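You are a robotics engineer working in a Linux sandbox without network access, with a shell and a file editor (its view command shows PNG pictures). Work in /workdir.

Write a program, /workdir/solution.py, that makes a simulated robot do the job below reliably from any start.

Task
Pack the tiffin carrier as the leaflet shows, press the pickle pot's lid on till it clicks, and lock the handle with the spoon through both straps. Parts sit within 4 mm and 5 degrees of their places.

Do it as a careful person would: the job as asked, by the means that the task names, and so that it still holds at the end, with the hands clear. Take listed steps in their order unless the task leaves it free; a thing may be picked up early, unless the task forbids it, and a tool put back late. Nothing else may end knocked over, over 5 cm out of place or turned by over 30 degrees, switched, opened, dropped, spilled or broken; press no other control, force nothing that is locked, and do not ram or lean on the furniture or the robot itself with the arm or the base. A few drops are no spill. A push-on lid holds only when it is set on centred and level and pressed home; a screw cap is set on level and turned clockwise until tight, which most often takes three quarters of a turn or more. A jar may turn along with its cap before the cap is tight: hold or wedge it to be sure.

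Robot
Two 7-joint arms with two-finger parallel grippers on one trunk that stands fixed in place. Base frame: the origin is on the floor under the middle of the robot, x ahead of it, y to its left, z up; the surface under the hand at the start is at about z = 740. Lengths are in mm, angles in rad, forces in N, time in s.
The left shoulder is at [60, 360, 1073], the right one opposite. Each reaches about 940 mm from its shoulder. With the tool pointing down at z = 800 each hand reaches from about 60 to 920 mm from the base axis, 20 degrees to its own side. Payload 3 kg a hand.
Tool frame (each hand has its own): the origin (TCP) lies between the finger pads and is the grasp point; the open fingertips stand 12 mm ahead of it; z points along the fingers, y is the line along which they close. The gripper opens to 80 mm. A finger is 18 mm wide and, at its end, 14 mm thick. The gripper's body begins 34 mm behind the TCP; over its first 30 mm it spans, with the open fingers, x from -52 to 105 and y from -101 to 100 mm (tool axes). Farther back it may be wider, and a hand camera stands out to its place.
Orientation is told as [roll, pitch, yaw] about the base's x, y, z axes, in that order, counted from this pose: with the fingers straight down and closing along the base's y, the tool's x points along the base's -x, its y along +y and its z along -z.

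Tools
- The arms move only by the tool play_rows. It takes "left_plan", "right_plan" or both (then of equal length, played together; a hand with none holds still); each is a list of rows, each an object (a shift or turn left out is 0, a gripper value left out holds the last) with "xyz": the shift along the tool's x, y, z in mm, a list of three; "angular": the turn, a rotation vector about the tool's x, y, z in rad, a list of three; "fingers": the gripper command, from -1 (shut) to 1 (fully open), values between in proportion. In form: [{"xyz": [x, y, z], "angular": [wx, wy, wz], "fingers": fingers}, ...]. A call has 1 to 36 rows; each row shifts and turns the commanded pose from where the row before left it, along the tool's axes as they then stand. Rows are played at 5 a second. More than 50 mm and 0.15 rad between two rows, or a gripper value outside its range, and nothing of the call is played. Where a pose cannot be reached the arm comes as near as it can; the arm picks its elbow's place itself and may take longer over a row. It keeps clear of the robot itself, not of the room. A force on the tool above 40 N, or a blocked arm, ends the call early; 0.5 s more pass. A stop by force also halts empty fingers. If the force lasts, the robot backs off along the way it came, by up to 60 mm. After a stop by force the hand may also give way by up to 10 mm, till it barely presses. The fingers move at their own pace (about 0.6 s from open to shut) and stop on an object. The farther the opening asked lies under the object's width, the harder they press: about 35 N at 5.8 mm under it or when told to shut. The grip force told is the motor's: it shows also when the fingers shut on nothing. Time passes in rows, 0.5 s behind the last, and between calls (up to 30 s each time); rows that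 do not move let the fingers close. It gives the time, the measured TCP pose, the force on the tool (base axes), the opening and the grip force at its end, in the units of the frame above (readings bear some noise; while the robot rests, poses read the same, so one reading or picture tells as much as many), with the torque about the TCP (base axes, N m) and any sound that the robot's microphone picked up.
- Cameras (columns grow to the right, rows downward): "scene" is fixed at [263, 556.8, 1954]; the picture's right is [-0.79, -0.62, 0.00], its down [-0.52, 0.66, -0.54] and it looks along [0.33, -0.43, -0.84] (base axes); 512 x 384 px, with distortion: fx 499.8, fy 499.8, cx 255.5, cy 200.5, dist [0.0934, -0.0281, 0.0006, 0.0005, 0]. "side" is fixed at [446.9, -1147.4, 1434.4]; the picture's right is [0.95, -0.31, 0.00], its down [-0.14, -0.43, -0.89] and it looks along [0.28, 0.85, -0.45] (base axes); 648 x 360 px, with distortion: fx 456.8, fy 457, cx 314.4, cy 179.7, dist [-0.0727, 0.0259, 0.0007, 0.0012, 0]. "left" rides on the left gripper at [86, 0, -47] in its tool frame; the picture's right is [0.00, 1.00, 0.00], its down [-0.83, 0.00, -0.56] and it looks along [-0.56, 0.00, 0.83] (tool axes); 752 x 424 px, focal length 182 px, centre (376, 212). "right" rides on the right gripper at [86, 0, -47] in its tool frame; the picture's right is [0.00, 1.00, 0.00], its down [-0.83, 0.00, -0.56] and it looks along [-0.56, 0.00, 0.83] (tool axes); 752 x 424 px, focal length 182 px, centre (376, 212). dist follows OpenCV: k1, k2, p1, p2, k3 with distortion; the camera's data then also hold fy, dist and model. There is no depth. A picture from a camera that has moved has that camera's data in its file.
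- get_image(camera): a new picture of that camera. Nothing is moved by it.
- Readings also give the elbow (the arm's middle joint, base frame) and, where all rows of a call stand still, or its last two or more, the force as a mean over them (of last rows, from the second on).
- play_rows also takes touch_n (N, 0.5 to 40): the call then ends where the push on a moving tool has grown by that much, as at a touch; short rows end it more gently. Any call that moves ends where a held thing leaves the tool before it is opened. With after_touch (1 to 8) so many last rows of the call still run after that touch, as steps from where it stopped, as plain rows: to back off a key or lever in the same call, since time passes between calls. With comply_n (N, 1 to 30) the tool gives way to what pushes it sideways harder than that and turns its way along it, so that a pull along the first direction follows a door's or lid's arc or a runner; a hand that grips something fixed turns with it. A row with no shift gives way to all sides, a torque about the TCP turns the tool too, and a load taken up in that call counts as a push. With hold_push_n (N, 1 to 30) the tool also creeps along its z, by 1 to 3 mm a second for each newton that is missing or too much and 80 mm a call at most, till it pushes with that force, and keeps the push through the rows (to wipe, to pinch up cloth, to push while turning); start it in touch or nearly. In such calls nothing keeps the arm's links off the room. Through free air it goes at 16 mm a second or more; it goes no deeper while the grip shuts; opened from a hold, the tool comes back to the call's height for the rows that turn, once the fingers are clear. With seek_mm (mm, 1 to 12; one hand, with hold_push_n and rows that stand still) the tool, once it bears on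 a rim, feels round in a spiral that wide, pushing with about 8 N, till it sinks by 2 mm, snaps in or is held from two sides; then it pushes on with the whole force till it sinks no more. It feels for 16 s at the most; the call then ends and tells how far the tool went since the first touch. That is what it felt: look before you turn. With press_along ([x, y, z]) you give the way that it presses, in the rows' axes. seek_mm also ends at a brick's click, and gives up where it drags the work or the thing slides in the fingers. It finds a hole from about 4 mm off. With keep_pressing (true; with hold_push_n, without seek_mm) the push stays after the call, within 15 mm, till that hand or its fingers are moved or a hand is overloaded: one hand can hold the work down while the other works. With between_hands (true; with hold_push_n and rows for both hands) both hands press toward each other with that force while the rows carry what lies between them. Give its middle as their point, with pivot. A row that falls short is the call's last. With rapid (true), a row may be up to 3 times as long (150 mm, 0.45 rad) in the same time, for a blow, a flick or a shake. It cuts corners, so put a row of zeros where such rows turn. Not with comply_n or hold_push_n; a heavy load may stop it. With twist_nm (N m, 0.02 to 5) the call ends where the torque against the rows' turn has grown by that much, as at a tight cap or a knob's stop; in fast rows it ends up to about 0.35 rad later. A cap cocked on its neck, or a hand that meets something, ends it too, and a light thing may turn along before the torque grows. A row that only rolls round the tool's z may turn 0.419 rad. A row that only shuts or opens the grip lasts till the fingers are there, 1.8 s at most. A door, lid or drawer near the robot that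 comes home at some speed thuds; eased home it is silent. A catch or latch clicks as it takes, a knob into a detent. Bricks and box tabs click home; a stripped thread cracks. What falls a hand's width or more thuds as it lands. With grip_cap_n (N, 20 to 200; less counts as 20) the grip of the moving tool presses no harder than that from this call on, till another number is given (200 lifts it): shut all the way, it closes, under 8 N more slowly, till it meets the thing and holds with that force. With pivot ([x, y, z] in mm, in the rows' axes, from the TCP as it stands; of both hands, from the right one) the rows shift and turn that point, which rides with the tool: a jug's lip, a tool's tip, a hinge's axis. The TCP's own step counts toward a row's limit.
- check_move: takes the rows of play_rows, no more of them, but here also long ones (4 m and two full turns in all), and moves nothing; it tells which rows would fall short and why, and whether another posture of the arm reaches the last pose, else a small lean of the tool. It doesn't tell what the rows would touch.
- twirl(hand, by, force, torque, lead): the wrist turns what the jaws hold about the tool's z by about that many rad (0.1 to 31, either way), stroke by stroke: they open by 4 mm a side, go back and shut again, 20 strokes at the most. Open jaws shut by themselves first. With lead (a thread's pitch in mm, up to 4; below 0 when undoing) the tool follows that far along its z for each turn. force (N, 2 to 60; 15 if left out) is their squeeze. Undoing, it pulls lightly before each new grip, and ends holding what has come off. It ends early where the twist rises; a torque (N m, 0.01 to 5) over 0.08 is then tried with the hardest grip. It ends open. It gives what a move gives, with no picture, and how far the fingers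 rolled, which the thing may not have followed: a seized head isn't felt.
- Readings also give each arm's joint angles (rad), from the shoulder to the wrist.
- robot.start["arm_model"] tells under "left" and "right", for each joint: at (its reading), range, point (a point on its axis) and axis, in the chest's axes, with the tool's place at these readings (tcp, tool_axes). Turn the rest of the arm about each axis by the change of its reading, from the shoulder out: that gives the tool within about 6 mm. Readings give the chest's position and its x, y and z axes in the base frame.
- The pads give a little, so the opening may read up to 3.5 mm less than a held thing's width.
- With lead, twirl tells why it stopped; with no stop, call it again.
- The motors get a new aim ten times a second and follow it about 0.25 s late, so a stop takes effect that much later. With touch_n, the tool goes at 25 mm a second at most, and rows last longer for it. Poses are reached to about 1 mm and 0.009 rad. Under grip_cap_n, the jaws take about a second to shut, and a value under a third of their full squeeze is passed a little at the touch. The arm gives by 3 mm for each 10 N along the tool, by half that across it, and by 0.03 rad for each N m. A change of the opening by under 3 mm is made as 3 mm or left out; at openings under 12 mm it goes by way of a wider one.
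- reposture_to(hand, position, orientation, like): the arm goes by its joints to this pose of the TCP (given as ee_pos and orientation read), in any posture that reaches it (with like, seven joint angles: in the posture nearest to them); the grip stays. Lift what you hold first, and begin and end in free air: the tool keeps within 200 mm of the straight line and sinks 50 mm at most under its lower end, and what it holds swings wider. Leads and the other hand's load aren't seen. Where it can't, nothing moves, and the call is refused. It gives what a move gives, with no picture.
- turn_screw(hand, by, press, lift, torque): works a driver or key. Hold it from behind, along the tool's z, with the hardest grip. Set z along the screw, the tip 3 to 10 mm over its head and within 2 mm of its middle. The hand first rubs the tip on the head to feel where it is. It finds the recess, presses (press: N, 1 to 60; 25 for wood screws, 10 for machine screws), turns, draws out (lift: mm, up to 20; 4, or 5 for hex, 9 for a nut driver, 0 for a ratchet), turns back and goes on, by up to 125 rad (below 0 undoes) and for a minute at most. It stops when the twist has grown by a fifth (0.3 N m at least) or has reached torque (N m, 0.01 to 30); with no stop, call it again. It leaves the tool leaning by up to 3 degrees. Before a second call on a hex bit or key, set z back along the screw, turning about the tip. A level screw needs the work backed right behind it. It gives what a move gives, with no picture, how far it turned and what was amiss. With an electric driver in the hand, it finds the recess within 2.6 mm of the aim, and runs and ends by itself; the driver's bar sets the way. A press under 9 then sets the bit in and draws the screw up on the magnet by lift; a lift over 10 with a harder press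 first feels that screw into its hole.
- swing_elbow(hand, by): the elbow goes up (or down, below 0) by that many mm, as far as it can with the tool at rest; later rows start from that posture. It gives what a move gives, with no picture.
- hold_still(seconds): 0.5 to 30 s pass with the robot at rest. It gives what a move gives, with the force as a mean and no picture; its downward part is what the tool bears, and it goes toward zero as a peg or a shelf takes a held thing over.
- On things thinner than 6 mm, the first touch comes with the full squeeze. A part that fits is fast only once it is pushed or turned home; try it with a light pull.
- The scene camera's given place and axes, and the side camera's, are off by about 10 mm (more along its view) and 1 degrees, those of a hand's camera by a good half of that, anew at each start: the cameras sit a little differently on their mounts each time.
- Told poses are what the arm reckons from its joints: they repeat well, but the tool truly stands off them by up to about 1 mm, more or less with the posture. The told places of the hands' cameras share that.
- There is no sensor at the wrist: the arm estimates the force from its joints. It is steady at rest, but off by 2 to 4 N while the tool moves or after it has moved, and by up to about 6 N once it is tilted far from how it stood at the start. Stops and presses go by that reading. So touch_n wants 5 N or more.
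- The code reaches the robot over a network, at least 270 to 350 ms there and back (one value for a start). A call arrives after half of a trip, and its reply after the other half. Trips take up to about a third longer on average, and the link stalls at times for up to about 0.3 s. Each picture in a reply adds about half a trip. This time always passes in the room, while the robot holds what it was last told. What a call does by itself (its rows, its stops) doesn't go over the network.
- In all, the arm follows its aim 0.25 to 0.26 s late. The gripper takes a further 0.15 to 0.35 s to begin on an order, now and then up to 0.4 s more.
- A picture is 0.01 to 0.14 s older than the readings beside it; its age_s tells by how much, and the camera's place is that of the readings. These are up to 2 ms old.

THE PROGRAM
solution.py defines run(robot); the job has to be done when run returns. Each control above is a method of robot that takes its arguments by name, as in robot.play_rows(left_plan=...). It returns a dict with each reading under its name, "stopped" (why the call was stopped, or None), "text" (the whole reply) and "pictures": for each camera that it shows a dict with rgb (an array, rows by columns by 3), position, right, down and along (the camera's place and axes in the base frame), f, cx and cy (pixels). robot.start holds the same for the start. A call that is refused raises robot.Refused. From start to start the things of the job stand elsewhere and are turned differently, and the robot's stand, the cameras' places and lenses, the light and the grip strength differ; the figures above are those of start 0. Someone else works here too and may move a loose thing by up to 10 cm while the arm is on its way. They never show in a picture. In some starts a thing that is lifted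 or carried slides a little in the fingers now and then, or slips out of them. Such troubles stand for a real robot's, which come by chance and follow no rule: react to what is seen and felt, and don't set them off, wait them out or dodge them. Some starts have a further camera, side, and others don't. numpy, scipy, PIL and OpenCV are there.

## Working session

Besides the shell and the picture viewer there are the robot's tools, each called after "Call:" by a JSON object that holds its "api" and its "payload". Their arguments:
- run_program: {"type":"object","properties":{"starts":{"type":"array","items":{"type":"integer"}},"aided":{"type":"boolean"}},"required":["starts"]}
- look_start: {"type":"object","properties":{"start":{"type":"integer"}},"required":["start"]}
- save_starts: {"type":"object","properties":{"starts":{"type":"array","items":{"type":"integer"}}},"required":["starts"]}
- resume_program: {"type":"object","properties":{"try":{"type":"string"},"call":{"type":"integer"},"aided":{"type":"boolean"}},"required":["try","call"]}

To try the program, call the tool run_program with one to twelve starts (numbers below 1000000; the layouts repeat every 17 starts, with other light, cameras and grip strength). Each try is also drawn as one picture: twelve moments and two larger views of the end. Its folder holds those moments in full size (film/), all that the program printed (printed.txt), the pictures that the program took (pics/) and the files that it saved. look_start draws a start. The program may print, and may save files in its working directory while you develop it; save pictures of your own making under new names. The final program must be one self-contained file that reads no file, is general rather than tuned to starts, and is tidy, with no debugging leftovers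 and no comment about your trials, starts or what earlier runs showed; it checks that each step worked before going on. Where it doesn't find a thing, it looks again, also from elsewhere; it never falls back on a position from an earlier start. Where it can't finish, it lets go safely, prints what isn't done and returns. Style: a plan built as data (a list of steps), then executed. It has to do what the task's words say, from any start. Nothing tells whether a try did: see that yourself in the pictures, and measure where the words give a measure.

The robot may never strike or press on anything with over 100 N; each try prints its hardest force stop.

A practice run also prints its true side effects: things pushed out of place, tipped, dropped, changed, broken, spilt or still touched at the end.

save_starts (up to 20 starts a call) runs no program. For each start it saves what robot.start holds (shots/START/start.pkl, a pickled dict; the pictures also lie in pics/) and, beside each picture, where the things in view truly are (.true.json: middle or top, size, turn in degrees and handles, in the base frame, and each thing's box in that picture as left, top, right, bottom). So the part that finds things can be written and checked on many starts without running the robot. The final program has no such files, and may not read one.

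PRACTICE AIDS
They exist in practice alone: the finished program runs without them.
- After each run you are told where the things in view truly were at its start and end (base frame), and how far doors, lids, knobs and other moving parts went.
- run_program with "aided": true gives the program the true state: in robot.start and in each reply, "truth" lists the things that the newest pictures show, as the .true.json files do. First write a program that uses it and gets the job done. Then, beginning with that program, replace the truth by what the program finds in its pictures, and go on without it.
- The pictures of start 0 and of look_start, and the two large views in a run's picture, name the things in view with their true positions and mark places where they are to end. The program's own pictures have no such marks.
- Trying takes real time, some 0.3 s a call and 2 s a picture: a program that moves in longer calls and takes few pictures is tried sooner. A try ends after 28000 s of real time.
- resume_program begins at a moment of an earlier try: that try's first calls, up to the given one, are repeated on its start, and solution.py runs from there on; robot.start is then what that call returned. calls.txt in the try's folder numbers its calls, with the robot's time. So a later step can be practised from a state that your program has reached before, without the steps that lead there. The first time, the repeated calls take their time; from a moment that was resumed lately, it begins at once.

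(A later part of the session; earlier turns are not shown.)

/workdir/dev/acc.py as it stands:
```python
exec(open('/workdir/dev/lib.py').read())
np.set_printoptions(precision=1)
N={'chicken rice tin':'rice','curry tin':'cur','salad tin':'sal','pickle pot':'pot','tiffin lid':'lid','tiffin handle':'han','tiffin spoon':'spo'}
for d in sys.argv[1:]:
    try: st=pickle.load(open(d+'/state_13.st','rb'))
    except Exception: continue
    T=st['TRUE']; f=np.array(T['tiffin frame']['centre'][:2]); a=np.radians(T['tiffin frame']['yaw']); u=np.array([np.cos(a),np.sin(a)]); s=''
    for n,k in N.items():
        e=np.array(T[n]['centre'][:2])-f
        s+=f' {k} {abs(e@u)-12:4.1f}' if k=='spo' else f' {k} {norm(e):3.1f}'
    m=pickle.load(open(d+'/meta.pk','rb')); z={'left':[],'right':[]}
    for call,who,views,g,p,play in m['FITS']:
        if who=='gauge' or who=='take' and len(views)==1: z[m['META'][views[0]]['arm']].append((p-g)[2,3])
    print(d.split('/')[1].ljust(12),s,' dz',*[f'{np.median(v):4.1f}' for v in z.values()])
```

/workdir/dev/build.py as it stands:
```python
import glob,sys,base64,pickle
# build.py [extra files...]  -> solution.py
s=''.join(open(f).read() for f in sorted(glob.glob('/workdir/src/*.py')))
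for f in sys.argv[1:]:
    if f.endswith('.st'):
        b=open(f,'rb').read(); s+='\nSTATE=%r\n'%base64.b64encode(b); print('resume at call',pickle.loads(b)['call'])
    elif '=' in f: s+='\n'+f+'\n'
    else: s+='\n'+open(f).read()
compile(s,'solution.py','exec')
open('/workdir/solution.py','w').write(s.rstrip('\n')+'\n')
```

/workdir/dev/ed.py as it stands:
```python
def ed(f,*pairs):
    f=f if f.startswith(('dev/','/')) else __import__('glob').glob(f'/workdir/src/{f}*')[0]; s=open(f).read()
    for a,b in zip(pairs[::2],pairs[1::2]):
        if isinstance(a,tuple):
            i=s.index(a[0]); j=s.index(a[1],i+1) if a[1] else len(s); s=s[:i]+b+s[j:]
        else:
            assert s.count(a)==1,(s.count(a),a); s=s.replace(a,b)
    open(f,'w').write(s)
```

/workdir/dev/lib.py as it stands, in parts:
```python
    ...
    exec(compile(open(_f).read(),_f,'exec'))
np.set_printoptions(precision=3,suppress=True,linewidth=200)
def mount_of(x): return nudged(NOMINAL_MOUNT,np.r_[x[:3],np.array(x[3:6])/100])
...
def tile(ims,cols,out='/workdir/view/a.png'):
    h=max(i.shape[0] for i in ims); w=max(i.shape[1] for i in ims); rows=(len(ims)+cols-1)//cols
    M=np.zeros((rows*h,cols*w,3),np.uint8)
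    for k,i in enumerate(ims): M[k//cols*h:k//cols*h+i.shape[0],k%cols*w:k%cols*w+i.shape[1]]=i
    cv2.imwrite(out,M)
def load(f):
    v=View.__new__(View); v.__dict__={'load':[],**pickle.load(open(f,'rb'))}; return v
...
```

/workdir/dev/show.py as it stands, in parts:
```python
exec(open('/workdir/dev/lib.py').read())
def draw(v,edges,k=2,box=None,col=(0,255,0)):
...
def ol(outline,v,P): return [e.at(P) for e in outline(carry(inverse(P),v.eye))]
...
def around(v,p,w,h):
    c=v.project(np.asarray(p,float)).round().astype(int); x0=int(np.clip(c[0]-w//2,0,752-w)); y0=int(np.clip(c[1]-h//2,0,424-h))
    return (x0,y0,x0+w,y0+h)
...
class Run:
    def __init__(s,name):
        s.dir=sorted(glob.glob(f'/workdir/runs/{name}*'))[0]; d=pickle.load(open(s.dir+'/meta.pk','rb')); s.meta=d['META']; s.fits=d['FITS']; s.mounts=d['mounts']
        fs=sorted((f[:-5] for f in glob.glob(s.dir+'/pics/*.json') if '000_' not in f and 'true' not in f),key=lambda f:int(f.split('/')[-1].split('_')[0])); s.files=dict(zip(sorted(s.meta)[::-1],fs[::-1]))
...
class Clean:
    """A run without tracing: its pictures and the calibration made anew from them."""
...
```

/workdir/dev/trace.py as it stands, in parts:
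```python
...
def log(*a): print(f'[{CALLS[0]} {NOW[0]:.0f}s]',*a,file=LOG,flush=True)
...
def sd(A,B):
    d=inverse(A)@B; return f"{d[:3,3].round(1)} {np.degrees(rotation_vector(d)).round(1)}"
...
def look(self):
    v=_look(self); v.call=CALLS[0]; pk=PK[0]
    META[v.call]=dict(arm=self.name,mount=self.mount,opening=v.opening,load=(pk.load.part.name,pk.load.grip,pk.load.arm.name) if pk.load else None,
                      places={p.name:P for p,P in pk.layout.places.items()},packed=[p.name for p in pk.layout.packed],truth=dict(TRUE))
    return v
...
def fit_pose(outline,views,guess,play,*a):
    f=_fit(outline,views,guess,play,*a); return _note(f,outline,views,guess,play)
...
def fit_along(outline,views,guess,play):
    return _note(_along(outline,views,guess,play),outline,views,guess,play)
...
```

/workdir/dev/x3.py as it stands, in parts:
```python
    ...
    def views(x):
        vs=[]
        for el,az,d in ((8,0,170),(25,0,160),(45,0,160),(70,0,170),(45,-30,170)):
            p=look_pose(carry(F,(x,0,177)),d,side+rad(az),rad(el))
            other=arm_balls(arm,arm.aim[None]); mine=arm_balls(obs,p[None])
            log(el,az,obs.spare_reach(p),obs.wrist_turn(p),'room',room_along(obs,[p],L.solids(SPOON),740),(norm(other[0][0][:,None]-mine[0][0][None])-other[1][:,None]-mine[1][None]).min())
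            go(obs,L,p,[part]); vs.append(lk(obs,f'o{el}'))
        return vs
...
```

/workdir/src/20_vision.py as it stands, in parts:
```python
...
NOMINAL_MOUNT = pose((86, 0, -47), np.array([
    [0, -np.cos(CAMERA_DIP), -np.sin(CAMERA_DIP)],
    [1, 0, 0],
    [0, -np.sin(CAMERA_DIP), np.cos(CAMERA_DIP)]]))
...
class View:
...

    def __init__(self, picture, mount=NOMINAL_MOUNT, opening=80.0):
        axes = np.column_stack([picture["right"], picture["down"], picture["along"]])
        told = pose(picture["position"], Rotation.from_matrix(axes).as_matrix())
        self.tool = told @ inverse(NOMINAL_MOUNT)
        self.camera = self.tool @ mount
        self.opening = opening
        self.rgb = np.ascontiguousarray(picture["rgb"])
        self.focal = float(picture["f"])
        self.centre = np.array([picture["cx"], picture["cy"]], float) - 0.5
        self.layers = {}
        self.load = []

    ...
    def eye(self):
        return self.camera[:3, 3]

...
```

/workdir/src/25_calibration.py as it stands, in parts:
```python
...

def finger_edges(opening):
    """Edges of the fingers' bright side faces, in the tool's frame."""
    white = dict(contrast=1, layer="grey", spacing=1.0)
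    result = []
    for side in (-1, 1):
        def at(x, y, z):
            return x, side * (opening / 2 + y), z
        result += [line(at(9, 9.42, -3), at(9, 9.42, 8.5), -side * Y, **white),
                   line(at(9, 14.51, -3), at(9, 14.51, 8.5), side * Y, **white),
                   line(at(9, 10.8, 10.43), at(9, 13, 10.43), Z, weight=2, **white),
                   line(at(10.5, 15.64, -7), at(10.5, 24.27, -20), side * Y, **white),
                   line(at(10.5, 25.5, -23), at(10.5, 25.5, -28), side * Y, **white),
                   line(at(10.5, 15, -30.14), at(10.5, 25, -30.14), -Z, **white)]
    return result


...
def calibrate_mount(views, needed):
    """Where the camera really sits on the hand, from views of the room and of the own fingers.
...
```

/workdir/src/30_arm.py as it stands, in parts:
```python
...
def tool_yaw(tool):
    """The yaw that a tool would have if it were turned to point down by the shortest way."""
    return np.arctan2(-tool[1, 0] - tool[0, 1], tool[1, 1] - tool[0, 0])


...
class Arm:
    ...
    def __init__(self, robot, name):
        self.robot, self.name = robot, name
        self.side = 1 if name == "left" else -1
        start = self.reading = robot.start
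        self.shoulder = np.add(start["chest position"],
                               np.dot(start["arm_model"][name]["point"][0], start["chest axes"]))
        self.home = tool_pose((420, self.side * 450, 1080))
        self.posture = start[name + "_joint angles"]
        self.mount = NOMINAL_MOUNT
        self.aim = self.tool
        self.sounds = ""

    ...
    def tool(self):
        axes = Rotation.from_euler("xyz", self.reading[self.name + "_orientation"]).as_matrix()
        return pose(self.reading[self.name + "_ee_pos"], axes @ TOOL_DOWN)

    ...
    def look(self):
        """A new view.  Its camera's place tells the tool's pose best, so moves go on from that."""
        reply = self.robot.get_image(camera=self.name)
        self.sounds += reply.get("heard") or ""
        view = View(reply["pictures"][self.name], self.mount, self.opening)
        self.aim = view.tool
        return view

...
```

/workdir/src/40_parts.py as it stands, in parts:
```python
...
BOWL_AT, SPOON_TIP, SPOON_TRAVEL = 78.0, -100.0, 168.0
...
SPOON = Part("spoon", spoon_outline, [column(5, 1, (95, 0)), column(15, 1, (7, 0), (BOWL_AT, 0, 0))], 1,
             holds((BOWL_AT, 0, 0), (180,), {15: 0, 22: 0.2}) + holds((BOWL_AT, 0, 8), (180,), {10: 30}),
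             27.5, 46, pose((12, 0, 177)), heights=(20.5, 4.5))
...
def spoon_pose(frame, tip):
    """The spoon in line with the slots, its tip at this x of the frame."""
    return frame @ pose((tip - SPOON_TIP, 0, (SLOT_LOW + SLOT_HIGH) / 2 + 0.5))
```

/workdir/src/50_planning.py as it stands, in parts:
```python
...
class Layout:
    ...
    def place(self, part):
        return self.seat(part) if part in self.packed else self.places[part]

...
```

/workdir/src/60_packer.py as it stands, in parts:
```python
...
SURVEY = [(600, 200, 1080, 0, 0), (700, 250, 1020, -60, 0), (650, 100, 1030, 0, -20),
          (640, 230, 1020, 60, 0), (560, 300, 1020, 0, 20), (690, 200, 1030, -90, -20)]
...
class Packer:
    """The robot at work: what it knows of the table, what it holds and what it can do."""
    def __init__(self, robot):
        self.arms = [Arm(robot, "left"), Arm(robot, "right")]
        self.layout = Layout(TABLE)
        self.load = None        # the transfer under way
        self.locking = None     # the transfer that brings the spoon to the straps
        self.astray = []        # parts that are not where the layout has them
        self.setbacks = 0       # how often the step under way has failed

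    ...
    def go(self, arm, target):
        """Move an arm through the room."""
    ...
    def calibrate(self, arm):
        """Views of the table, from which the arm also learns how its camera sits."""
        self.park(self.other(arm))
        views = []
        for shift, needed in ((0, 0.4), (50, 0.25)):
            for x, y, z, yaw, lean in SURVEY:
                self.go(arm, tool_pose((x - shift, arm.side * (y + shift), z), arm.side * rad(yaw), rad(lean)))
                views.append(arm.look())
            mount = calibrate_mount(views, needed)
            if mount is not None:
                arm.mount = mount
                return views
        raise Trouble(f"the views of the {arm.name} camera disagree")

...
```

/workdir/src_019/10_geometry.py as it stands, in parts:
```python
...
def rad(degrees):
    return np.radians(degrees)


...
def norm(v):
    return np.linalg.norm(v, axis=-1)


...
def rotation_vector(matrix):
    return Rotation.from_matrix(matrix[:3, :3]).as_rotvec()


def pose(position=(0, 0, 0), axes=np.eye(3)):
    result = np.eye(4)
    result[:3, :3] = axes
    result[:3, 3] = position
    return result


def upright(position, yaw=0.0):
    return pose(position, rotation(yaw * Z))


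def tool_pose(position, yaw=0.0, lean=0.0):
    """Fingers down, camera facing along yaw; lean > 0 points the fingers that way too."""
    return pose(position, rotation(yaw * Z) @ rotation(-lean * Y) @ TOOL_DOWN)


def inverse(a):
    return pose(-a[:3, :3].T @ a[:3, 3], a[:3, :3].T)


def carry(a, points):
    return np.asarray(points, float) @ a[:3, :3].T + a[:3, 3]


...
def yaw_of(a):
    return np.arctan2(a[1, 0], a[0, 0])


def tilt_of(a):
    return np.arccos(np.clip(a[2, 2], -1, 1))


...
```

```bash
cd /workdir; python3 - <<'EOF'
exec(open('dev/ed.py').read())
ed('20','def __init__(self, picture, mount=NOMINAL_MOUNT, opening=80.0):','def __init__(self, picture, mount, opening, told_mount):',
'told @ inverse(NOMINAL_MOUNT)','told @ inverse(told_mount)')
ed('30','        self.mount = NOMINAL_MOUNT\n','''        self.mount = NOMINAL_MOUNT          # where the camera sits
        self.told_mount = NOMINAL_MOUNT     # where the robot takes it to sit
''','self.mount, self.opening)','self.mount, self.opening, self.told_mount)')
ed('25','def finger_edges(opening):','''def told_shift(views, readings):
    """By how much the views' tool poses lie beside those that the arm has read, in the tool's axes.

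    The readings bear a small bias in the base's axes, so a shift of that size counts as none.
    """
    terms = [np.c_[tool[:3, :3], np.eye(3)] for tool in readings] + [0.3 * np.eye(3, 6, 3)]
    offsets = [(view.tool - tool)[:3, 3] for view, tool in zip(views, readings)] + [np.zeros(3)]
    shift = np.linalg.lstsq(np.vstack(terms), np.concatenate(offsets), rcond=None)[0][:3]
    return shift * (norm(shift) > 1.5)


def finger_edges(opening):''')
ed('60',('        views = []\n        for shift, needed','            if mount is not None'),
'''        views, readings = [], []
        for aside, needed in ((0, 0.4), (50, 0.25)):
            for x, y, z, yaw, lean in SURVEY:
                self.go(arm, tool_pose((x - aside, arm.side * (y + aside), z), arm.side * rad(yaw), rad(lean)))
                views.append(arm.look())
                readings.append(arm.tool)
            shift = pose(told_shift(views, readings))
            for view in views:
                view.tool = view.tool @ inverse(shift)
            arm.told_mount, arm.aim = shift @ arm.told_mount, views[-1].tool
            mount = calibrate_mount(views, needed)
''')
EOF
sed -n 58,80p src/60_packer.py; cat dev/trace.py; grep -n "View(" dev/*.py | cut -c1-120
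```

```text
    # Finding things.

    def calibrate(self, arm):
        """Views of the table, from which the arm also learns how its camera sits."""
        self.park(self.other(arm))
        views, readings = [], []
        for aside, needed in ((0, 0.4), (50, 0.25)):
            for x, y, z, yaw, lean in SURVEY:
                self.go(arm, tool_pose((x - aside, arm.side * (y + aside), z), arm.side * rad(yaw), rad(lean)))
                views.append(arm.look())
                readings.append(arm.tool)
            shift = pose(told_shift(views, readings))
            for view in views:
                view.tool = view.tool @ inverse(shift)
            arm.told_mount, arm.aim = shift @ arm.told_mount, views[-1].tool
            mount = calibrate_mount(views, needed)
            if mount is not None:
                arm.mount = mount
                return views
        raise Trouble(f"the views of the {arm.name} camera disagree")

    def views_of(self, x, y):
# ---- development tracing (never part of the final file)
import pickle, sys, time, base64
np.set_printoptions(precision=2,suppress=True,linewidth=200)
LOG=open('log.txt','w'); CALLS=[0]; TRUE={}; NOW=[0]; PK=[None]; META={}; JOINTS=[]; STATE=None; AT=0; PRE=None; UPTO=99
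NAMES={'tiffin frame':FRAME,'chicken rice tin':RICE,'curry tin':CURRY,'salad tin':SALAD,'pickle pot':POT,'pickle pot lid':POT_LID,'tiffin lid':LID,'tiffin handle':HANDLE,'tiffin spoon':SPOON,'leaflet':LEAFLET}
BYNAME={p.name:p for p in NAMES.values()}
def log(*a): print(f'[{CALLS[0]} {NOW[0]:.0f}s]',*a,file=LOG,flush=True)
def sp(P): return f"{P[:3,3].round(1)} y{np.degrees(yaw_of(P)):.1f} t{np.degrees(tilt_of(P)):.1f}"
def sd(A,B):
    d=inverse(A)@B; return f"{d[:3,3].round(1)} {np.degrees(rotation_vector(d)).round(1)}"
def tr(part):
    t=TRUE.get([n for n,p in NAMES.items() if p.name==part.name][0])
    return f"TRUE {[int(x) for x in t['centre']]} z{t['foot_top_z'][0]:.0f} y{t['yaw']:.0f} t{t['tilt']}" if t else ''
def take_truth(r):
    t=r.get('truth')
    if isinstance(t,dict): t=t.get('things',[])
    for k in t or []:
        o=TRUE.get(k['name']); pk=PK[0]
        if o and (norm(np.subtract(o['centre'],k['centre']))>2.5 or abs(o['tilt']-k['tilt'])>1) and not (pk and pk.load and forms(pk.load.part)[0] is NAMES.get(k['name'])):
            log('   MOVED',k['name'],o['centre'],k['centre'],'yaw',o['yaw'],k['yaw'],'tilt',k['tilt'])
        TRUE[k['name']]=k
robot_model={n:[[-2.86234, 2.86234], [-1.72788, 1.72788], [-2.86234, 2.86234], [0.10472, 3.03687], [-2.86234, 2.86234], [-0.57596, 3.12414], [-3.64774, 2.07694]] for n in('left','right')}
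def spy(robot):
    def note(r):
        CALLS[0]+=1; NOW[0]=r.get('time_s',NOW[0]); take_truth(r)
        if r.get('heard'): log('   HEARD',r['heard'])
        if r.get('stopped'): log('   STOP',r['stopped'][:70],r['left_ee_pos'],r['right_ee_pos'])
        return r
    class R:
        start=robot.start; Refused=robot.Refused
        def get_image(s,**k): return note(robot.get_image(**k))
        def play_rows(s,**k):
            r=note(robot.play_rows(**k))
            for n in('left','right'):
                j=r[n+'_joint angles']; m=robot_model[n]
                if n+'_plan' in k: JOINTS.append((CALLS[0],n,j,r[n+'_ee_pos'],r[n+'_orientation']))
                if n+'_plan' in k and min(min(a-lo,hi-a) for a,(lo,hi) in zip(j,m))<.15: log('   LIMIT',n,j)
            return r
        def reposture_to(s,**k):
            r=note(robot.reposture_to(**k)); log('   REPOSTURE',k['hand'],[a for a in PK[0].arms if a.name==k['hand']][0].reading[k['hand']+'_joint angles'],r[k['hand']+'_joint angles'],r[k['hand']+'_ee_pos'],r[k['hand']+'_orientation']); return r
    take_truth(robot.start); return R()
_look=Arm.look
def look(self):
    v=_look(self); v.call=CALLS[0]; pk=PK[0]
    META[v.call]=dict(arm=self.name,mount=self.mount,opening=v.opening,load=(pk.load.part.name,pk.load.grip,pk.load.arm.name) if pk.load else None,
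                      places={p.name:P for p,P in pk.layout.places.items()},packed=[p.name for p in pk.layout.packed],truth=dict(TRUE))
    return v
Arm.look=look
_play=Arm.play
def play(self,poses,*a,**k):
    want=poses[-1]; s=_play(self,poses,*a,**k)
    if s=='fell short': log('   SHORT',self.name,'want',sp(want),'is',sp(self.tool),'spare',self.spare_reach(want),self.wrist_turn(want),self.reading[self.name+'_joint angles'],[l[:300] for l in self.reading['text'].split('\n') if not l.startswith(('time','left','right','chest'))])
    return s
Arm.play=play
_fit=fit_pose; FITS=[]
def fit_pose(outline,views,guess,play,*a):
    f=_fit(outline,views,guess,play,*a); return _note(f,outline,views,guess,play)
_along=fit_along
def fit_along(outline,views,guess,play):
    return _note(_along(outline,views,guess,play),outline,views,guess,play)
def _note(f,outline,views,guess,play):
    fr=sys._getframe(2); who=fr.f_code.co_name
    if who not in('fit','detect','<listcomp>','fit_along'):
        if who=='close_in': who='take'
        part=fr.f_locals.get('base') or fr.f_locals.get('part')
        if who=='confirms': 
            if f.share<.7: log('     confirms',f'{f.share:.2f}/{f.count}')
        else: log('  ',who,getattr(outline,'__name__','').replace('_outline',''),'d',sd(guess,f.place),f'{f.share:.2f}/{f.count}',sp(f.place),tr(part) if isinstance(part,Part) else '')
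        FITS.append((CALLS[0],who,[v.call for v in views],guess,f.place,play))
    return f
_held=held_pose
def held_pose(part,view,before):
    f=_held(part,view,before); pk=PK[0]
    log('   held',sd(before,f.place),f'{f.share:.2f}/{f.count} disp{displacement(part,f.place,before):.1f} o{view.opening} at',sp(view.tool@before),tr(part)); return f
_detect=detect
def detect(part,outline,chart,height,*a):
    f=_detect(part,outline,chart,height,*a); log(' detect',part.name,f and f'{sp(f.place)} {f.share:.2f}/{f.count}',tr(part)); return f
_take=Packer.take
def take(self,m):
    log('TAKE',m.part.name,m.arm.name,'lean',-np.degrees(np.arcsin(m.grip[2,0])).round(),f'cost {m.cost:.1f} to',sp(m.target)); return _take(self,m)
Packer.take=take
def _tinit(self,*a): Exception.__init__(self,*a); log('TROUBLE',*a)
Trouble.__init__=_tinit
def checkpoint(pk,n):
    L=pk.layout
    st=dict(call=CALLS[0],step=n,arms=[{k:v for k,v in a.__dict__.items() if k not in('robot','reading')} for a in pk.arms],TRUE=TRUE,
            L=dict(table=L.table,places={p.name:P for p,P in L.places.items()},packed=[p.name for p in L.packed],fixtures=[f.__dict__ for f in L.fixtures],worktop=L.worktop))
    pickle.dump(st,open(f'state_{n}.st','wb'))
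def run(robot):
    robot=spy(robot); first=0
    if STATE:
        st=pickle.loads(base64.b64decode(STATE)); pk=Packer.__new__(Packer); pk.arms=[]; pk.load=None; pk.astray=[]
        for d in st['arms']:
            a=Arm.__new__(Arm); a.__dict__.update(d); a.robot=robot; a.reading=robot.start; pk.arms.append(a)
        d=st['L']; pk.layout=Layout(d['table'],{BYNAME[n]:P for n,P in d['places'].items()},tuple(BYNAME[n] for n in d['packed']),[Solid(**f) for f in d['fixtures']],d['worktop'])
        CALLS[0]=st['call']; TRUE.update(st['TRUE']); first=st['step']
    else: pk=Packer(robot)
    PK[0]=pk
    try:
        if AT:
            CALLS[0]=AT
            for a in pk.arms: a.aim=a.tool
        if PRE: exec(PRE,globals(),dict(pk=pk))
        for n,step in list(enumerate(PLAN))[first:UPTO]:
            log('=====',n,step.words); t=time.process_time()
            if not pk.carry_out(step):
                pk.give_up(); print('Not done:',step.words); log('GAVE UP'); return
            for a in pk.arms[:1]: a.play([a.aim])
            checkpoint(pk,n+1)
        log('DONE'); print('done')
    finally:
        pickle.dump(dict(META=META,FITS=FITS,JOINTS=JOINTS,mounts={a.name:a.mount for a in pk.arms}),open('meta.pk','wb'))
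dev/cal.py:9:    return View(j,mount,opening)
dev/cal_all.py:23:        pic=json.load(open(f+'.json')); pic['rgb']=cv2.imread(f+'.png')[:,:,::-1]; out.append(View(pic
dev/clean_031.py:596:        view = View(reply["pictures"][self.name], self.mount, self.opening)
dev/clean_039.py:610:        view = View(reply["pictures"][self.name], self.mount, self.opening)
dev/clean_041.py:611:        view = View(reply["pictures"][self.name], self.mount, self.opening)
dev/fing2.py:8:    v=View(pics[k],mount_of(cal[7,h]))
dev/fing3.py:8:        views=[View(p,opening=r[h+'_opening']) for hh,r,p in data if hh==h and r[h+'_opening']>10]
dev/fit_test.py:5:    return {h:[View(p,mount_of(cal[s,h]),r[h+'_opening']) for hh,r,p in d if hh==h][:8] for h in ('lef
dev/meas.py:5:    return View(r[h],mount_of(cal[s,h]))
dev/show.py:38:        v=View(pic,s.mounts[m['arm']],m['opening']); v.call=call; v.meta=m; return v
dev/show.py:50:        v=View(pic,s.mounts[f.split('_')[-1]],opening); v.arm=f.split('_')[-1]; return v
dev/x7.py:7:        print(a,'start',(inverse(ee(robot.start))@View(robot.start['pictures'][a]).tool)[:3,3])
dev/x7.py:12:            V=View(robot.get_image(camera=a)['pictures'][a]).tool
dev/x7.py:13:            T=ee(robot.hold_still(seconds=1)); V2=View(robot.get_image(camera=a)['pictures'][a]).tool; T2=e
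```

```bash
cd /workdir; sed -n 76,112p src/20_vision.py; python3 - <<'EOF'
exec(open('/workdir/dev/ed.py').read())
ed('dev/lib.py',"np.set_printoptions(precision=3","View.__init__.__defaults__=(NOMINAL_MOUNT,80.0,NOMINAL_MOUNT)\nnp.set_printoptions(precision=3")
ed('dev/trace.py',"mounts={a.name:a.mount for a in pk.arms})","mounts={a.name:a.mount for a in pk.arms},told={a.name:a.told_mount for a in pk.arms})",
"pk.load=None; pk.astray=[]","pk.load=None; pk.astray=[]; pk.setbacks=0; pk.locking=None",
"_take=Packer.take\n","""_told=told_shift
def told_shift(v,r):
    s=_told(v,r); log('TOLD',s); return s
_cal=calibrate_mount
def calibrate_mount(v,n):
    m=_cal(v,n); log('MOUNT',None if m is None else sd(NOMINAL_MOUNT,m)); return m
_take=Packer.take
""")
ed('dev/show.py',"s.mounts=d['mounts']","s.mounts=d['mounts']; s.told=d.get('told',{})","m['opening']); v.call","m['opening'],s.told.get(m['arm'],NOMINAL_MOUNT)); v.call")
EOF
cat runs/041_start96/printed.txt; tail -150 runs/041_start96/calls.txt | awk '{printf "%s:%s:%s ", $1,$2,substr($4,1,1)}'
```

```text
        other = copy.copy(self)
        other.load = load
        return other

    def cover(self):
        """Mask of what the own hand and its load hide."""
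        mask = np.zeros(self.rgb.shape[:2], np.uint8)
        for solid in hand_in_picture(self.opening) + self.load:
            uv = self.project(carry(self.tool, solid))
            uv = uv[np.isfinite(uv).all(1)]
            if len(uv) > 2:
                corners = cv2.convexHull(np.clip(uv, -3000, 3000).round().astype(np.int32))
                cv2.fillConvexPoly(mask, corners, 1)
        return cv2.dilate(mask, np.ones((5, 5), np.uint8))


def box_corners(xs, ys, zs):
    return np.array(list(itertools.product(xs, ys, zs)), float)


def drum(radius, low, high):
    """Points that span an upright cylinder."""
    ring = radius * heading(np.linspace(0, 2 * np.pi, 36, endpoint=False))
    return np.vstack([ring + low * Z, ring + high * Z])


def hand_in_picture(opening):
    """The convex parts of the hand that its own camera sees, in the tool's frame."""
    half = opening / 2
    parts = [box_corners((-22, 22), (-103, 103), (-60, -34))]
    for side in (-1, 1):
        pad = box_corners((-9.5, 9.5), (half - 1, half + 15), (-6, 11))
        shank = np.vstack([box_corners((-11, 11), (half + 8, half + 17), (-5,)),
                           box_corners((-11, 11), (half + 12, half + 28), (-21, -36))])
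        parts += [pad * (1, side, 1), shank * (1, side, 1)]
    return parts

Trying to set the curry tin on the rice tin: a move ended early (stopped in row 4 (right hand): the held thing left the tool; the commanded pose is now the measured one).
Trying to lock the handle with the spoon through both straps: the spoon does not go through the straps.
The tiffin carrier is packed and locked.
359:537.8:p 360:540.2:p 361:540.5:g 362:542.2:p 363:542.6:g 364:545.5:p 365:545.8:g 366:547.9:p 367:548.9:p 368:550.5:p 369:550.8:g 370:556.9:p 371:557.2:g 372:559.5:p 373:561.0:p 374:565.0:p 375:565.3:g 376:568.2:p 377:568.5:g 378:571.0:p 379:571.3:g 380:572.4:g 381:573.6:p 382:574.6:p 383:574.9:g 384:577.2:p 385:577.5:g 386:579.8:p 387:580.1:g 388:581.0:g 389:582.2:p 390:583.3:p 391:583.6:g 392:585.8:p 393:586.1:g 394:588.6:p 395:588.9:g 396:590.0:g 397:591.1:p 398:592.4:p 399:592.6:g 400:595.0:p 401:595.3:g 402:597.4:p 403:597.7:g 404:598.8:g 405:601.1:p 406:601.5:g 407:601.9:g 408:604.6:p 409:604.9:g 410:606.9:p 411:608.2:p 412:608.6:g 413:610.8:p 414:611.0:g 415:613.5:p 416:613.9:g 417:614.9:g 418:616.7:p 419:617.9:p 420:618.2:g 421:620.5:p 422:620.9:g 423:623.0:p 424:623.3:g 425:624.5:g 426:626.0:p 427:627.0:p 428:631.0:p 429:636.6:p 430:636.9:g 431:638.5:p 432:641.2:p 433:642.6:p 434:643.6:p 435:645.2:p 436:645.5:g 437:646.7:p 438:647.0:g 439:648.5:p 440:648.8:g 441:650.8:p 442:653.2:p 443:654.3:p 444:656.1:p 445:656.4:g 446:658.2:p 447:658.5:g 448:661.4:p 449:661.7:g 450:663.4:p 451:664.5:p 452:666.1:p 453:666.4:g 454:672.2:p 455:672.5:g 456:674.8:p 457:675.8:p 458:679.8:p 459:680.1:g 460:682.3:p 461:682.6:g 462:685.7:p 463:686.0:g 464:687.1:g 465:688.3:p 466:689.5:p 467:689.8:g 468:692.2:p 469:692.5:g 470:694.9:p 471:695.2:g 472:696.3:g 473:698.9:p 474:699.2:g 475:699.6:g 476:701.6:p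 477:701.9:g 478:702.4:g 479:704.5:p 480:704.9:g 481:705.3:g 482:708.5:p 483:708.8:g 484:709.3:g 485:713.5:p 486:713.8:g 487:714.2:g 488:718.0:p 489:718.3:g 490:718.7:g 491:720.7:p 492:721.0:g 493:721.5:g 494:723.6:p 495:723.9:g 496:724.4:g 497:726.7:p 498:727.0:g 499:727.4:g 500:731.7:p 501:733.1:p 502:734.1:p 503:735.7:p 504:737.5:p 505:737.8:g 506:739.1:p 507:739.4:g 508:744.4:p 
```

```bash
cd /workdir; python3 dev/build.py dev/trace.py; awk 'length>120' src/*.py; cat dev/summ.py
```

```text
import sys,re,glob
for d in sys.argv[1:]:
    try: L=open(d+'/log.txt').read().split('\n')
    except: continue
    lo={}
    for l in L:
        m=re.match(r'\[\d+ \d+s\] +(take|held|gauge|locate|watch|thread|lock|press|detect) .*? (\d\.\d\d)/(\d+)',l)
        if m: lo[m.group(1)]=min(lo.get(m.group(1),1),float(m.group(2)))
    print('##',d.split('/')[1],L[-2][:40],' '.join(f'{k}{v:.2f}' for k,v in lo.items()))
    for l in L:
        if any(k in l for k in('TROUBLE','SHORT','left the tool','GAVE','REPOSTURE')) or ('MOVED' in l and '-m' in sys.argv): print('  ',l[:190]) if 'ended early (stopped' not in l else 0
```

Call:
{"api": "run_program", "payload": {"starts": [94,96,500028,1015], "aided": true}}

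```text
start 94: the program ran to its end; ended at 578 s after 374 calls; force stops 0; side effects: none; picture: runs/047_start94/film.png
truly, at the start (base frame, mm): tiffin frame middle [749.0, 50.0, 837.0], turned 66.0 degrees; chicken rice tin middle [634.0, 248.0, 766.0], turned 124.0 degrees; curry tin middle [797.0, -173.0, 766.0], turned 77.0 degrees; salad tin middle [829.0, 277.0, 766.0], turned -107.0 degrees; pickle pot middle [602.0, 460.0, 754.0], turned 25.0 degrees; tiffin lid middle [629.0, -179.0, 754.0], turned -63.0 degrees; tiffin handle middle [728.0, -387.0, 765.0], turned 34.0 degrees; tiffin spoon middle [586.0, 28.0, 759.0], turned -119.0 degrees; pickle pot lid middle [801.0, 435.0, 746.0], turned 59.0 degrees; spoon rest middle [586.0, 28.0, 749.0], turned -119.0 degrees
truly, at the end (base frame, mm): tiffin frame middle [749.0, 50.0, 837.0], turned 66.0 degrees; chicken rice tin middle [749.0, 51.0, 770.0], turned 31.0 degrees; curry tin middle [750.0, 49.0, 816.0], turned 114.0 degrees; salad tin middle [749.0, 50.0, 862.0], turned 180.0 degrees; pickle pot middle [749.0, 50.0, 860.0], turned -59.0 degrees; tiffin lid middle [749.0, 50.0, 896.0], turned -38.0 degrees; tiffin handle middle [749.0, 49.0, 935.0], turned 66.0 degrees; tiffin spoon middle [745.0, 39.0, 915.0], turned -114.0 degrees; pickle pot lid middle [749.0, 50.0, 872.0], turned -24.0 degrees
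done

start 96: the program ran to its end; ended at 672 s after 411 calls; force stops 0; side effects: none; picture: runs/047_start96/film.png
truly, at the start (base frame, mm): tiffin frame middle [819.0, 104.0, 837.0], turned 45.0 degrees; chicken rice tin middle [639.0, 364.0, 766.0], turned 105.0 degrees; curry tin middle [750.0, -137.0, 766.0], turned 176.0 degrees; salad tin middle [806.0, 282.0, 766.0], turned -103.0 degrees; pickle pot middle [741.0, 516.0, 754.0], turned -30.0 degrees; tiffin lid middle [595.0, -100.0, 754.0], turned 118.0 degrees; tiffin handle middle [812.0, -325.0, 765.0], turned 60.0 degrees; tiffin spoon middle [559.0, 169.0, 759.0], turned -85.0 degrees; pickle pot lid middle [676.0, 205.0, 746.0], turned -98.0 degrees; spoon rest middle [559.0, 169.0, 749.0], turned -85.0 degrees
truly, at the end (base frame, mm): tiffin frame middle [763.0, 78.0, 837.0], turned 45.0 degrees; chicken rice tin middle [763.0, 78.0, 770.0], turned 139.0 degrees; curry tin middle [762.0, 78.0, 816.0], turned -162.0 degrees; salad tin middle [763.0, 79.0, 862.0], turned -54.0 degrees; pickle pot middle [763.0, 78.0, 860.0], turned -36.0 degrees; tiffin lid middle [763.0, 78.0, 896.0], turned 160.0 degrees; tiffin handle middle [763.0, 77.0, 935.0], turned -136.0 degrees; tiffin spoon middle [754.0, 70.0, 915.0], turned -135.0 degrees; pickle pot lid middle [763.0, 78.0, 872.0], turned -83.0 degrees
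Trying to stand the frame where both hands reach it: the frame is not where it was.
done

start 500028: the program ran to its end; ended at 738 s after 472 calls; force stops 0; side effects: none; picture: runs/047_start500028/film.png
truly, at the start (base frame, mm): tiffin frame middle [730.0, 1.0, 837.0], turned -57.0 degrees; chicken rice tin middle [658.0, 214.0, 766.0], turned -37.0 degrees; curry tin middle [790.0, -207.0, 766.0], turned 178.0 degrees; salad tin middle [919.0, 189.0, 766.0], turned -147.0 degrees; pickle pot middle [846.0, 370.0, 754.0], turned 6.0 degrees; tiffin lid middle [653.0, -184.0, 754.0], turned 3.0 degrees; tiffin handle middle [639.0, -367.0, 765.0], turned 53.0 degrees; tiffin spoon middle [584.0, -2.0, 759.0], turned -79.0 degrees; pickle pot lid middle [709.0, 347.0, 746.0], turned 91.0 degrees; spoon rest middle [584.0, -2.0, 749.0], turned -79.0 degrees
truly, at the end (base frame, mm): tiffin frame middle [706.0, 24.0, 837.0], turned -111.0 degrees; chicken rice tin middle [705.0, 24.0, 770.0], turned -137.0 degrees; curry tin middle [705.0, 24.0, 816.0], turned 180.0 degrees; salad tin middle [706.0, 24.0, 862.0], turned -96.0 degrees; pickle pot middle [707.0, 24.0, 860.0], turned -64.0 degrees; tiffin lid middle [706.0, 24.0, 896.0], turned 13.0 degrees; tiffin handle middle [706.0, 24.0, 935.0], turned 69.0 degrees; tiffin spoon middle [702.0, 13.0, 915.0], turned -110.0 degrees; pickle pot lid middle [707.0, 24.0, 872.0], turned 1.0 degrees
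Trying to set the rice tin in the frame: a move ended early (stopped in row 4 (left hand): the held thing left the tool; the commanded pose is now the measured one).
Trying to set the curry tin on the rice tin: the curry tin is not where it was.
Trying to lay the pot's lid on the pot: a move ended early (stopped in row 14 (left hand): the held thing left the tool; the commanded pose is now the measured one).
done

start 1015: the program ran to its end; ended at 621 s after 397 calls; force stops 0; side effects: none; picture: runs/047_start1015/film.png
truly, at the start (base frame, mm): tiffin frame middle [787.0, 135.0, 837.0], turned 98.0 degrees; chicken rice tin middle [631.0, 233.0, 766.0], turned -170.0 degrees; curry tin middle [830.0, -80.0, 766.0], turned -32.0 degrees; salad tin middle [916.0, 312.0, 766.0], turned -8.0 degrees; pickle pot middle [825.0, 440.0, 754.0], turned -177.0 degrees; tiffin lid middle [654.0, -221.0, 754.0], turned 119.0 degrees; tiffin handle middle [760.0, -416.0, 765.0], turned 136.0 degrees; tiffin spoon middle [585.0, 27.0, 759.0], turned -110.0 degrees; pickle pot lid middle [580.0, 385.0, 746.0], turned 40.0 degrees; spoon rest middle [585.0, 27.0, 749.0], turned -110.0 degrees
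truly, at the end (base frame, mm): tiffin frame middle [702.0, 101.0, 837.0], turned 69.0 degrees; chicken rice tin middle [701.0, 101.0, 770.0], turned 100.0 degrees; curry tin middle [701.0, 101.0, 816.0], turned -62.0 degrees; salad tin middle [701.0, 100.0, 862.0], turned 23.0 degrees; pickle pot middle [702.0, 101.0, 860.0], turned 95.0 degrees; tiffin lid middle [701.0, 101.0, 896.0], turned -41.0 degrees; tiffin handle middle [701.0, 100.0, 935.0], turned -110.0 degrees; tiffin spoon middle [698.0, 90.0, 915.0], turned -110.0 degrees; pickle pot lid middle [702.0, 101.0, 872.0], turned -31.0 degrees
done
```

```bash
cd /workdir; grep -h "TOLD\|MOUNT" runs/047_*/log.txt; python3 dev/summ.py runs/047_* | grep -v SHORT; python3 dev/acc.py runs/047_*; grep -h "watch\|thread\|carrier" runs/047_start96/log.txt | cut -c1-170 | head -30
```

```text
[13 22s] TOLD [-1.01  0.02  1.6 ]
[13 22s] MOUNT [  2.4   2.5 -13.7] [ 0.3 -0.5  0.3]
[26 47s] TOLD [-0.  0. -0.]
[26 47s] MOUNT [-1.5  0.2  2.8] [ 0.1  0.1 -0.5]
[13 21s] TOLD [-2.38 -0.11  3.19]
[13 21s] MOUNT [  1.9  -1.9 -13.7] [ 0.2 -0.1  0.1]
[26 47s] TOLD [-0. -0.  0.]
[26 47s] MOUNT [ 1.4  0.7 -1. ] [ 0.8 -0.7  0.1]
[13 21s] TOLD [-0.  0. -0.]
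[13 21s] MOUNT [ 2.   1.1 -2.3] [0.  0.4 0.2]
[26 48s] TOLD [-4.08 -0.16  9.44]
[26 48s] MOUNT [ -4.6   6.6 -13.7] [-0.2 -0.  -0.3]
[13 21s] TOLD [-0.  0.  0.]
[13 21s] MOUNT [-1.7  0.4  1.6] [-0.3 -0.8  0.3]
[26 48s] TOLD [ 0.  0. -0.]
[26 48s] MOUNT [-0.1  0.2  1.1] [0.2 0.2 0. ]
## 047_start1015 [397 621s] DONE detect0.58 take0.75 held0.52 locate0.56 gauge0.64 press0.75 watch0.62
## 047_start500028 [472 738s] DONE detect0.76 take0.57 held0.62 locate0.64 gauge0.47 press0.83 watch0.69
   [64 158s]    STOP stopped in row 4 (left hand): the held thing left the tool; the comman [645.5, 149.2, 885.2] [419.4, -450.3, 1078.4]
   [121 245s] TROUBLE the curry tin is not where it was
   [256 442s]    STOP stopped in row 14 (left hand): the held thing left the tool; the comma [817.1, 195.4, 835.7] [422.7, -450.0, 1081.5]
## 047_start94 [374 578s] DONE detect0.84 take0.85 held0.44 gauge0.69 locate0.52 press0.86 watch0.73
## 047_start96 [411 671s] DONE detect0.62 take0.47 held0.42 gauge0.59 locate0.63 press0.64 watch0.68
   [33 110s] TROUBLE the frame is not where it was
   [410 670s]    REPOSTURE right [0.623, -0.771, -0.759, 2.557, -0.531, 1.244, 0.209] [0.08, -0.586, -0.298, 2.59, -0.18, 1.122, -0.094] [419.6, -450.2, 1079.7] [0.002, -0.002, 0.001]
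047_start1015  rice 1.0 cur 1.0 sal 1.4 pot 0.0 lid 1.0 han 1.4 spo -0.3  dz -0.2  1.1
047_start500028  rice 1.0 cur 1.0 sal 0.0 pot 1.0 lid 0.0 han 0.0 spo -0.3  dz -0.2  0.6
047_start94   rice 1.0 cur 1.4 sal 0.0 pot 0.0 lid 0.0 han 1.0 spo -0.3  dz -0.1 -0.6
047_start96   rice 0.0 cur 1.0 sal 1.0 pot 0.0 lid 0.0 han 1.0 spo  0.0  dz  0.3  1.6
[362 607s]    watch head d [-0.3  1.5  0.3] [0.  0.  0.3] 0.68/1023 [762.7  76.4 740.3] y-135.4 t0.0 
[362 607s]    watch straps d [-0.1 -0.   0. ] [0.  0.  0.5] 0.90/352 [762.8  76.5 740.3] y-134.9 t0.0 
[363 607s]    watch spoon d [0.5 1.7 0.7] [ 0.5 -0.5  0.2] 0.80/367 [633.9 -50.1 919.5] y-135.5 t0.5 
[370 617s]    watch head d [ 0.1 -0.2  0. ] [ 0.   0.  -0.6] 0.70/1029 [762.5  76.5 740.4] y-135.4 t0.0 
[370 617s]    watch straps d [-0.1  0.   0. ] [0.  0.  0.5] 0.89/349 [762.6  76.6 740.4] y-134.9 t0.0 
[371 617s]    watch spoon d [ 0.9  0.1 -0.1] [ 0.2 -0.1 -0.2] 0.81/373 [634.9 -51.5 918.2] y-134.8 t0.3 
[371 617s]    carrier head d [-0.2 -0.   0. ] [0. 0. 0.] 0.69/336 [762.8  76.7 740.4] y-134.9 t0.0 
[374 621s]    carrier head d [-0.2  0.   0. ] [0. 0. 0.] 0.71/344 [762.8  76.7 740.4] y-134.9 t0.0 
[377 624s]    carrier head d [-0.3 -0.   0. ] [0. 0. 0.] 0.70/339 [762.8  76.7 740.4] y-134.9 t0.0 
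[380 626s]    carrier head d [-0.2  0.   0. ] [0. 0. 0.] 0.68/329 [762.8  76.7 740.4] y-134.9 t0.0 
[383 630s]    carrier head d [-0.2 -0.   0. ] [0. 0. 0.] 0.71/345 [762.8  76.7 740.4] y-134.9 t0.0 
[386 635s]    carrier head d [-0.3  0.   0. ] [0. 0. 0.] 0.67/326 [762.8  76.8 740.4] y-134.9 t0.0 
[389 640s]    carrier head d [-0.2  0.   0. ] [0. 0. 0.] 0.69/332 [762.8  76.7 740.4] y-134.9 t0.0 
[392 643s]    carrier head d [-0.2  0.   0. ] [0. 0. 0.] 0.66/317 [762.8  76.7 740.4] y-134.9 t0.0 
[395 646s]    carrier head d [-0.3  0.   0. ] [0. 0. 0.] 0.68/333 [762.8  76.7 740.4] y-134.9 t0.0 
[398 649s]    carrier head d [-0.2  0.   0. ] [0. 0. 0.] 0.65/315 [762.8  76.7 740.4] y-134.9 t0.0 
```

```bash
cd /workdir; cat > /tmp/d4.py <<'EOF'
exec(open('/workdir/dev/show.py').read())
np.set_printoptions(precision=1,sign=' ',floatmode='fixed')
C=Clean('041_start96')
ns=[n for n in C.files]
L=[]
for n in ns[-62:]:
    v=C.view(n); print(n,v.arm,v.tool[:3,3],np.degrees([tool_yaw(v.tool),np.pi-tilt_of(v.tool)]))
pickle.dump(C,open('/tmp/C.pk','wb'))
EOF
python3 /tmp/d4.py
```

```text
420 left [  667.4   139.8  1089.3] [-65.4  10.7]
421 right [ 643.3 -146.9  918.5] [ 69.6  15.0]
425 left [  666.3   139.5  1089.3] [-65.9  10.7]
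427 left [  679.9   110.4  1004.0] [-65.8  28.7]
429 left [ 596.4  121.3  985.5] [-35.7  45.8]
430 right [ 643.6 -147.8  916.3] [ 68.6  15.4]
433 left [ 597.0  120.2  984.4] [-35.8  45.8]
435 left [  679.8   112.0  1004.6] [-65.1  28.7]
437 left [  666.7   139.1  1088.8] [-65.8  10.8]
438 right [ 642.8 -148.1  917.0] [ 69.5  15.7]
441 left [  666.7   139.2  1088.8] [-65.8  10.8]
443 left [  679.8   111.4  1005.4] [-65.4  28.7]
445 left [ 596.3  120.7  984.0] [-35.8  45.9]
446 right [ 643.6 -148.0  916.1] [ 69.0  15.4]
448 right [ 649.0 -135.2  916.1] [ 69.0  15.6]
449 left [ 596.5  120.9  984.1] [-35.8  46.0]
451 right [ 650.5 -130.1  916.5] [ 68.9  15.9]
455 left [ 596.6  120.8  984.1] [-35.8  46.0]
457 left [  679.7   110.6  1005.6] [-65.3  28.7]
459 left [  667.5   139.6  1088.7] [-66.0  10.8]
460 right [ 644.0 -147.7  917.0] [ 69.5  15.6]
463 left [  666.7   139.4  1088.8] [-65.5  10.7]
465 left [  679.2   111.3  1005.1] [-65.8  28.7]
467 left [ 596.5  120.3  984.4] [-35.5  45.7]
468 right [ 642.4 -147.3  916.9] [ 68.0  18.5]
473 right [ 564.1   91.7  773.8] [ 94.6  20.1]
480 right [ 564.3   90.3  774.2] [ 95.0  20.0]
482 right [ 564.6   90.3  799.3] [ 95.0  19.9]
484 right [ 564.8   90.4  834.0] [ 95.0  19.9]
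489 right [ 564.3   91.5  871.1] [ 95.3  14.7]
491 right [ 564.8   91.4  805.7] [ 95.4  15.1]
493 right [ 564.6   90.7  761.1] [ 95.4  15.1]
497 right [ 564.5   90.6  774.8] [ 95.4  15.1]
500 right [ 631.4 -174.3  919.2] [ 69.3  14.8]
504 left [ 598.0  121.1  985.5] [-35.6  46.1]
506 left [  678.6   109.8  1005.1] [-65.5  28.8]
508 left [  666.8   137.0  1088.6] [-65.3  10.6]
509 right [ 643.5 -148.4  918.0] [ 69.2  15.1]
512 left [  666.5   138.3  1088.2] [-65.8  10.7]
514 left [  678.8   109.7  1005.4] [-65.5  29.0]
516 left [ 595.3  119.9  984.7] [-35.4  45.8]
517 right [ 642.7 -147.6  917.4] [ 69.2  15.5]
519 right [ 649.6 -133.6  916.8] [ 69.0  15.9]
520 left [ 595.4  120.0  984.8] [-35.4  45.8]
522 right [ 651.7 -125.4  916.4] [ 69.4  15.5]
523 left [ 595.4  119.9  984.8] [-35.4  45.8]
525 right [ 655.5 -116.3  916.4] [ 69.4  15.5]
526 left [ 595.4  120.0  984.7] [-35.4  45.8]
529 right [664.4 -92.3 917.5] [ 69.1  15.7]
530 left [ 595.4  119.9  984.8] [-35.4  45.8]
532 right [679.0 -54.2 916.8] [ 69.1  15.7]
533 left [ 595.4  119.9  984.8] [-35.4  45.8]
535 right [691.2 -21.1 916.8] [ 69.1  15.7]
536 left [ 595.4  120.0  984.8] [-35.4  45.8]
538 right [694.5 -13.0 916.8] [ 69.1  15.9]
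539 left [ 595.4  120.0  984.7] [-35.4  45.8]
541 right [697.8  -4.3 916.8] [ 69.1  15.6]
542 left [ 595.4  120.0  984.7] [-35.4  45.8]
544 right [ 702.6   10.0  916.7] [ 69.1  15.6]
545 left [ 595.4  120.0  984.8] [-35.4  45.8]
551 right [ 718.3   50.4  990.9] [ 69.7  14.9]
553 right [ 701.0    9.0  990.4] [ 69.3  15.1]
```

```bash
cd /workdir; cat > /tmp/d5.py <<'EOF'
exec(open('/workdir/dev/show.py').read())
np.set_printoptions(precision=2,sign=' ',floatmode='fixed')
C=pickle.load(open('/tmp/C.pk','rb'))
F=upright((735,95,740),rad(69-180))
ims=[]
for grp,h in (((421-6,421-3,420),421),((425,427,429),430),((433,435,437),438),((441,443,445),446),((455,457,459),460),((463,465,467),468),((504,506,508),509),((512,514,516),517)):
    if not all(n in C.files and C.files[n].endswith('left') for n in grp): print('skip',grp); continue
    V=[C.view(n) for n in grp]
    head=fit_along(head_outline,V,F,(4,4,3,0,0,.04)); st=fit_pose(straps_outline,V,head.place,(2,2,0,0,0,.02),(2,1.5,1.5))
    want=spoon_pose(st.place,80)
    sp=fit_pose(SPOON.outline,V,want,(3,3,3,.02,.06,.04)); d=inverse(want)@sp.place
    tip=carry(inverse(st.place),carry(sp.place,np.array([SPOON_TIP,0,0.])))
    print(h,'straps',st.place[:3,3],'%.2f'%np.degrees(yaw_of(st.place)),'%.2f %.2f'%(head.share,st.share),'spoon',d[:3,3],np.degrees(rotation_vector(d)),'%.2f'%sp.share,'tip',tip)
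    if h in(446,517):
        for v in V: ims.append(draw(v,ol(straps_outline,v,st.place)+ol(SPOON.outline,v,sp.place),4,around(v,carry(st.place,np.array([65,0,178.])),130,90)))
for n in (449,451,452,520,523):
    if n in C.files:
        v=C.view(n); ims.append(draw(v,[],4,around(v,carry(st.place,np.array([65,0,178.])),130,90)))
tile(ims,3)
EOF
python3 /tmp/d5.py; grep -n "def spoon_pose" -A10 src/*.py; ls runs/041_start96/pics | grep -E "^4[45]" | grep png
```

```text
skip (415, 418, 420)
430 straps [ 734.64   93.87  739.78] -110.60 0.59 0.83 spoon [-0.04  1.26 -0.53] [ 0.41 -0.20 -0.65] 0.75 tip [  79.97    2.39  177.37]
438 straps [ 734.58   93.94  739.90] -110.48 0.58 0.80 spoon [-0.22 -1.58  0.98] [ 0.31  0.25  0.30] 0.78 tip [ 79.78  -2.11 179.66]
446 straps [ 734.68   93.75  739.72] -110.50 0.59 0.85 spoon [-0.69  0.38 -0.80] [-0.00 -0.22 -0.13] 0.65 tip [  79.31    0.60  177.06]
460 straps [ 734.94   93.88  739.73] -110.67 0.59 0.80 spoon [ 0.31 -0.37 -4.57] [ 0.30 -3.60  1.09] 0.67 tip [ 80.52  -2.26 167.40]
468 straps [ 735.07   94.00  739.83] -110.57 0.61 0.87 spoon [ 0.08  0.42 -1.17] [ 0.39 -1.24 -0.95] 0.77 tip [  80.12    2.09  174.93]
509 straps [ 735.04   94.04  739.79] -110.79 0.60 0.85 spoon [ 0.48  1.29  0.18] [ 0.65 -0.45  0.10] 0.80 tip [  80.48    1.12  177.65]
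517 straps [ 735.00   94.05  739.84] -110.54 0.59 0.86 spoon [ 0.06 -0.84  0.48] [ 0.70 -0.13 -0.14] 0.79 tip [ 80.06  -0.60 178.51]
src/40_parts.py:301:def spoon_pose(frame, tip):
src/40_parts.py-302-    """The spoon in line with the slots, its tip at this x of the frame."""
src/40_parts.py-303-    return frame @ pose((tip - SPOON_TIP, 0, (SLOT_LOW + SLOT_HIGH) / 2 + 0.5))
src/40_parts.py-304-
src/40_parts.py-305-
441_left.png
443_left.png
445_left.png
446_right.png
448_right.png
449_left.png
451_right.png
455_left.png
457_left.png
459_left.png
```

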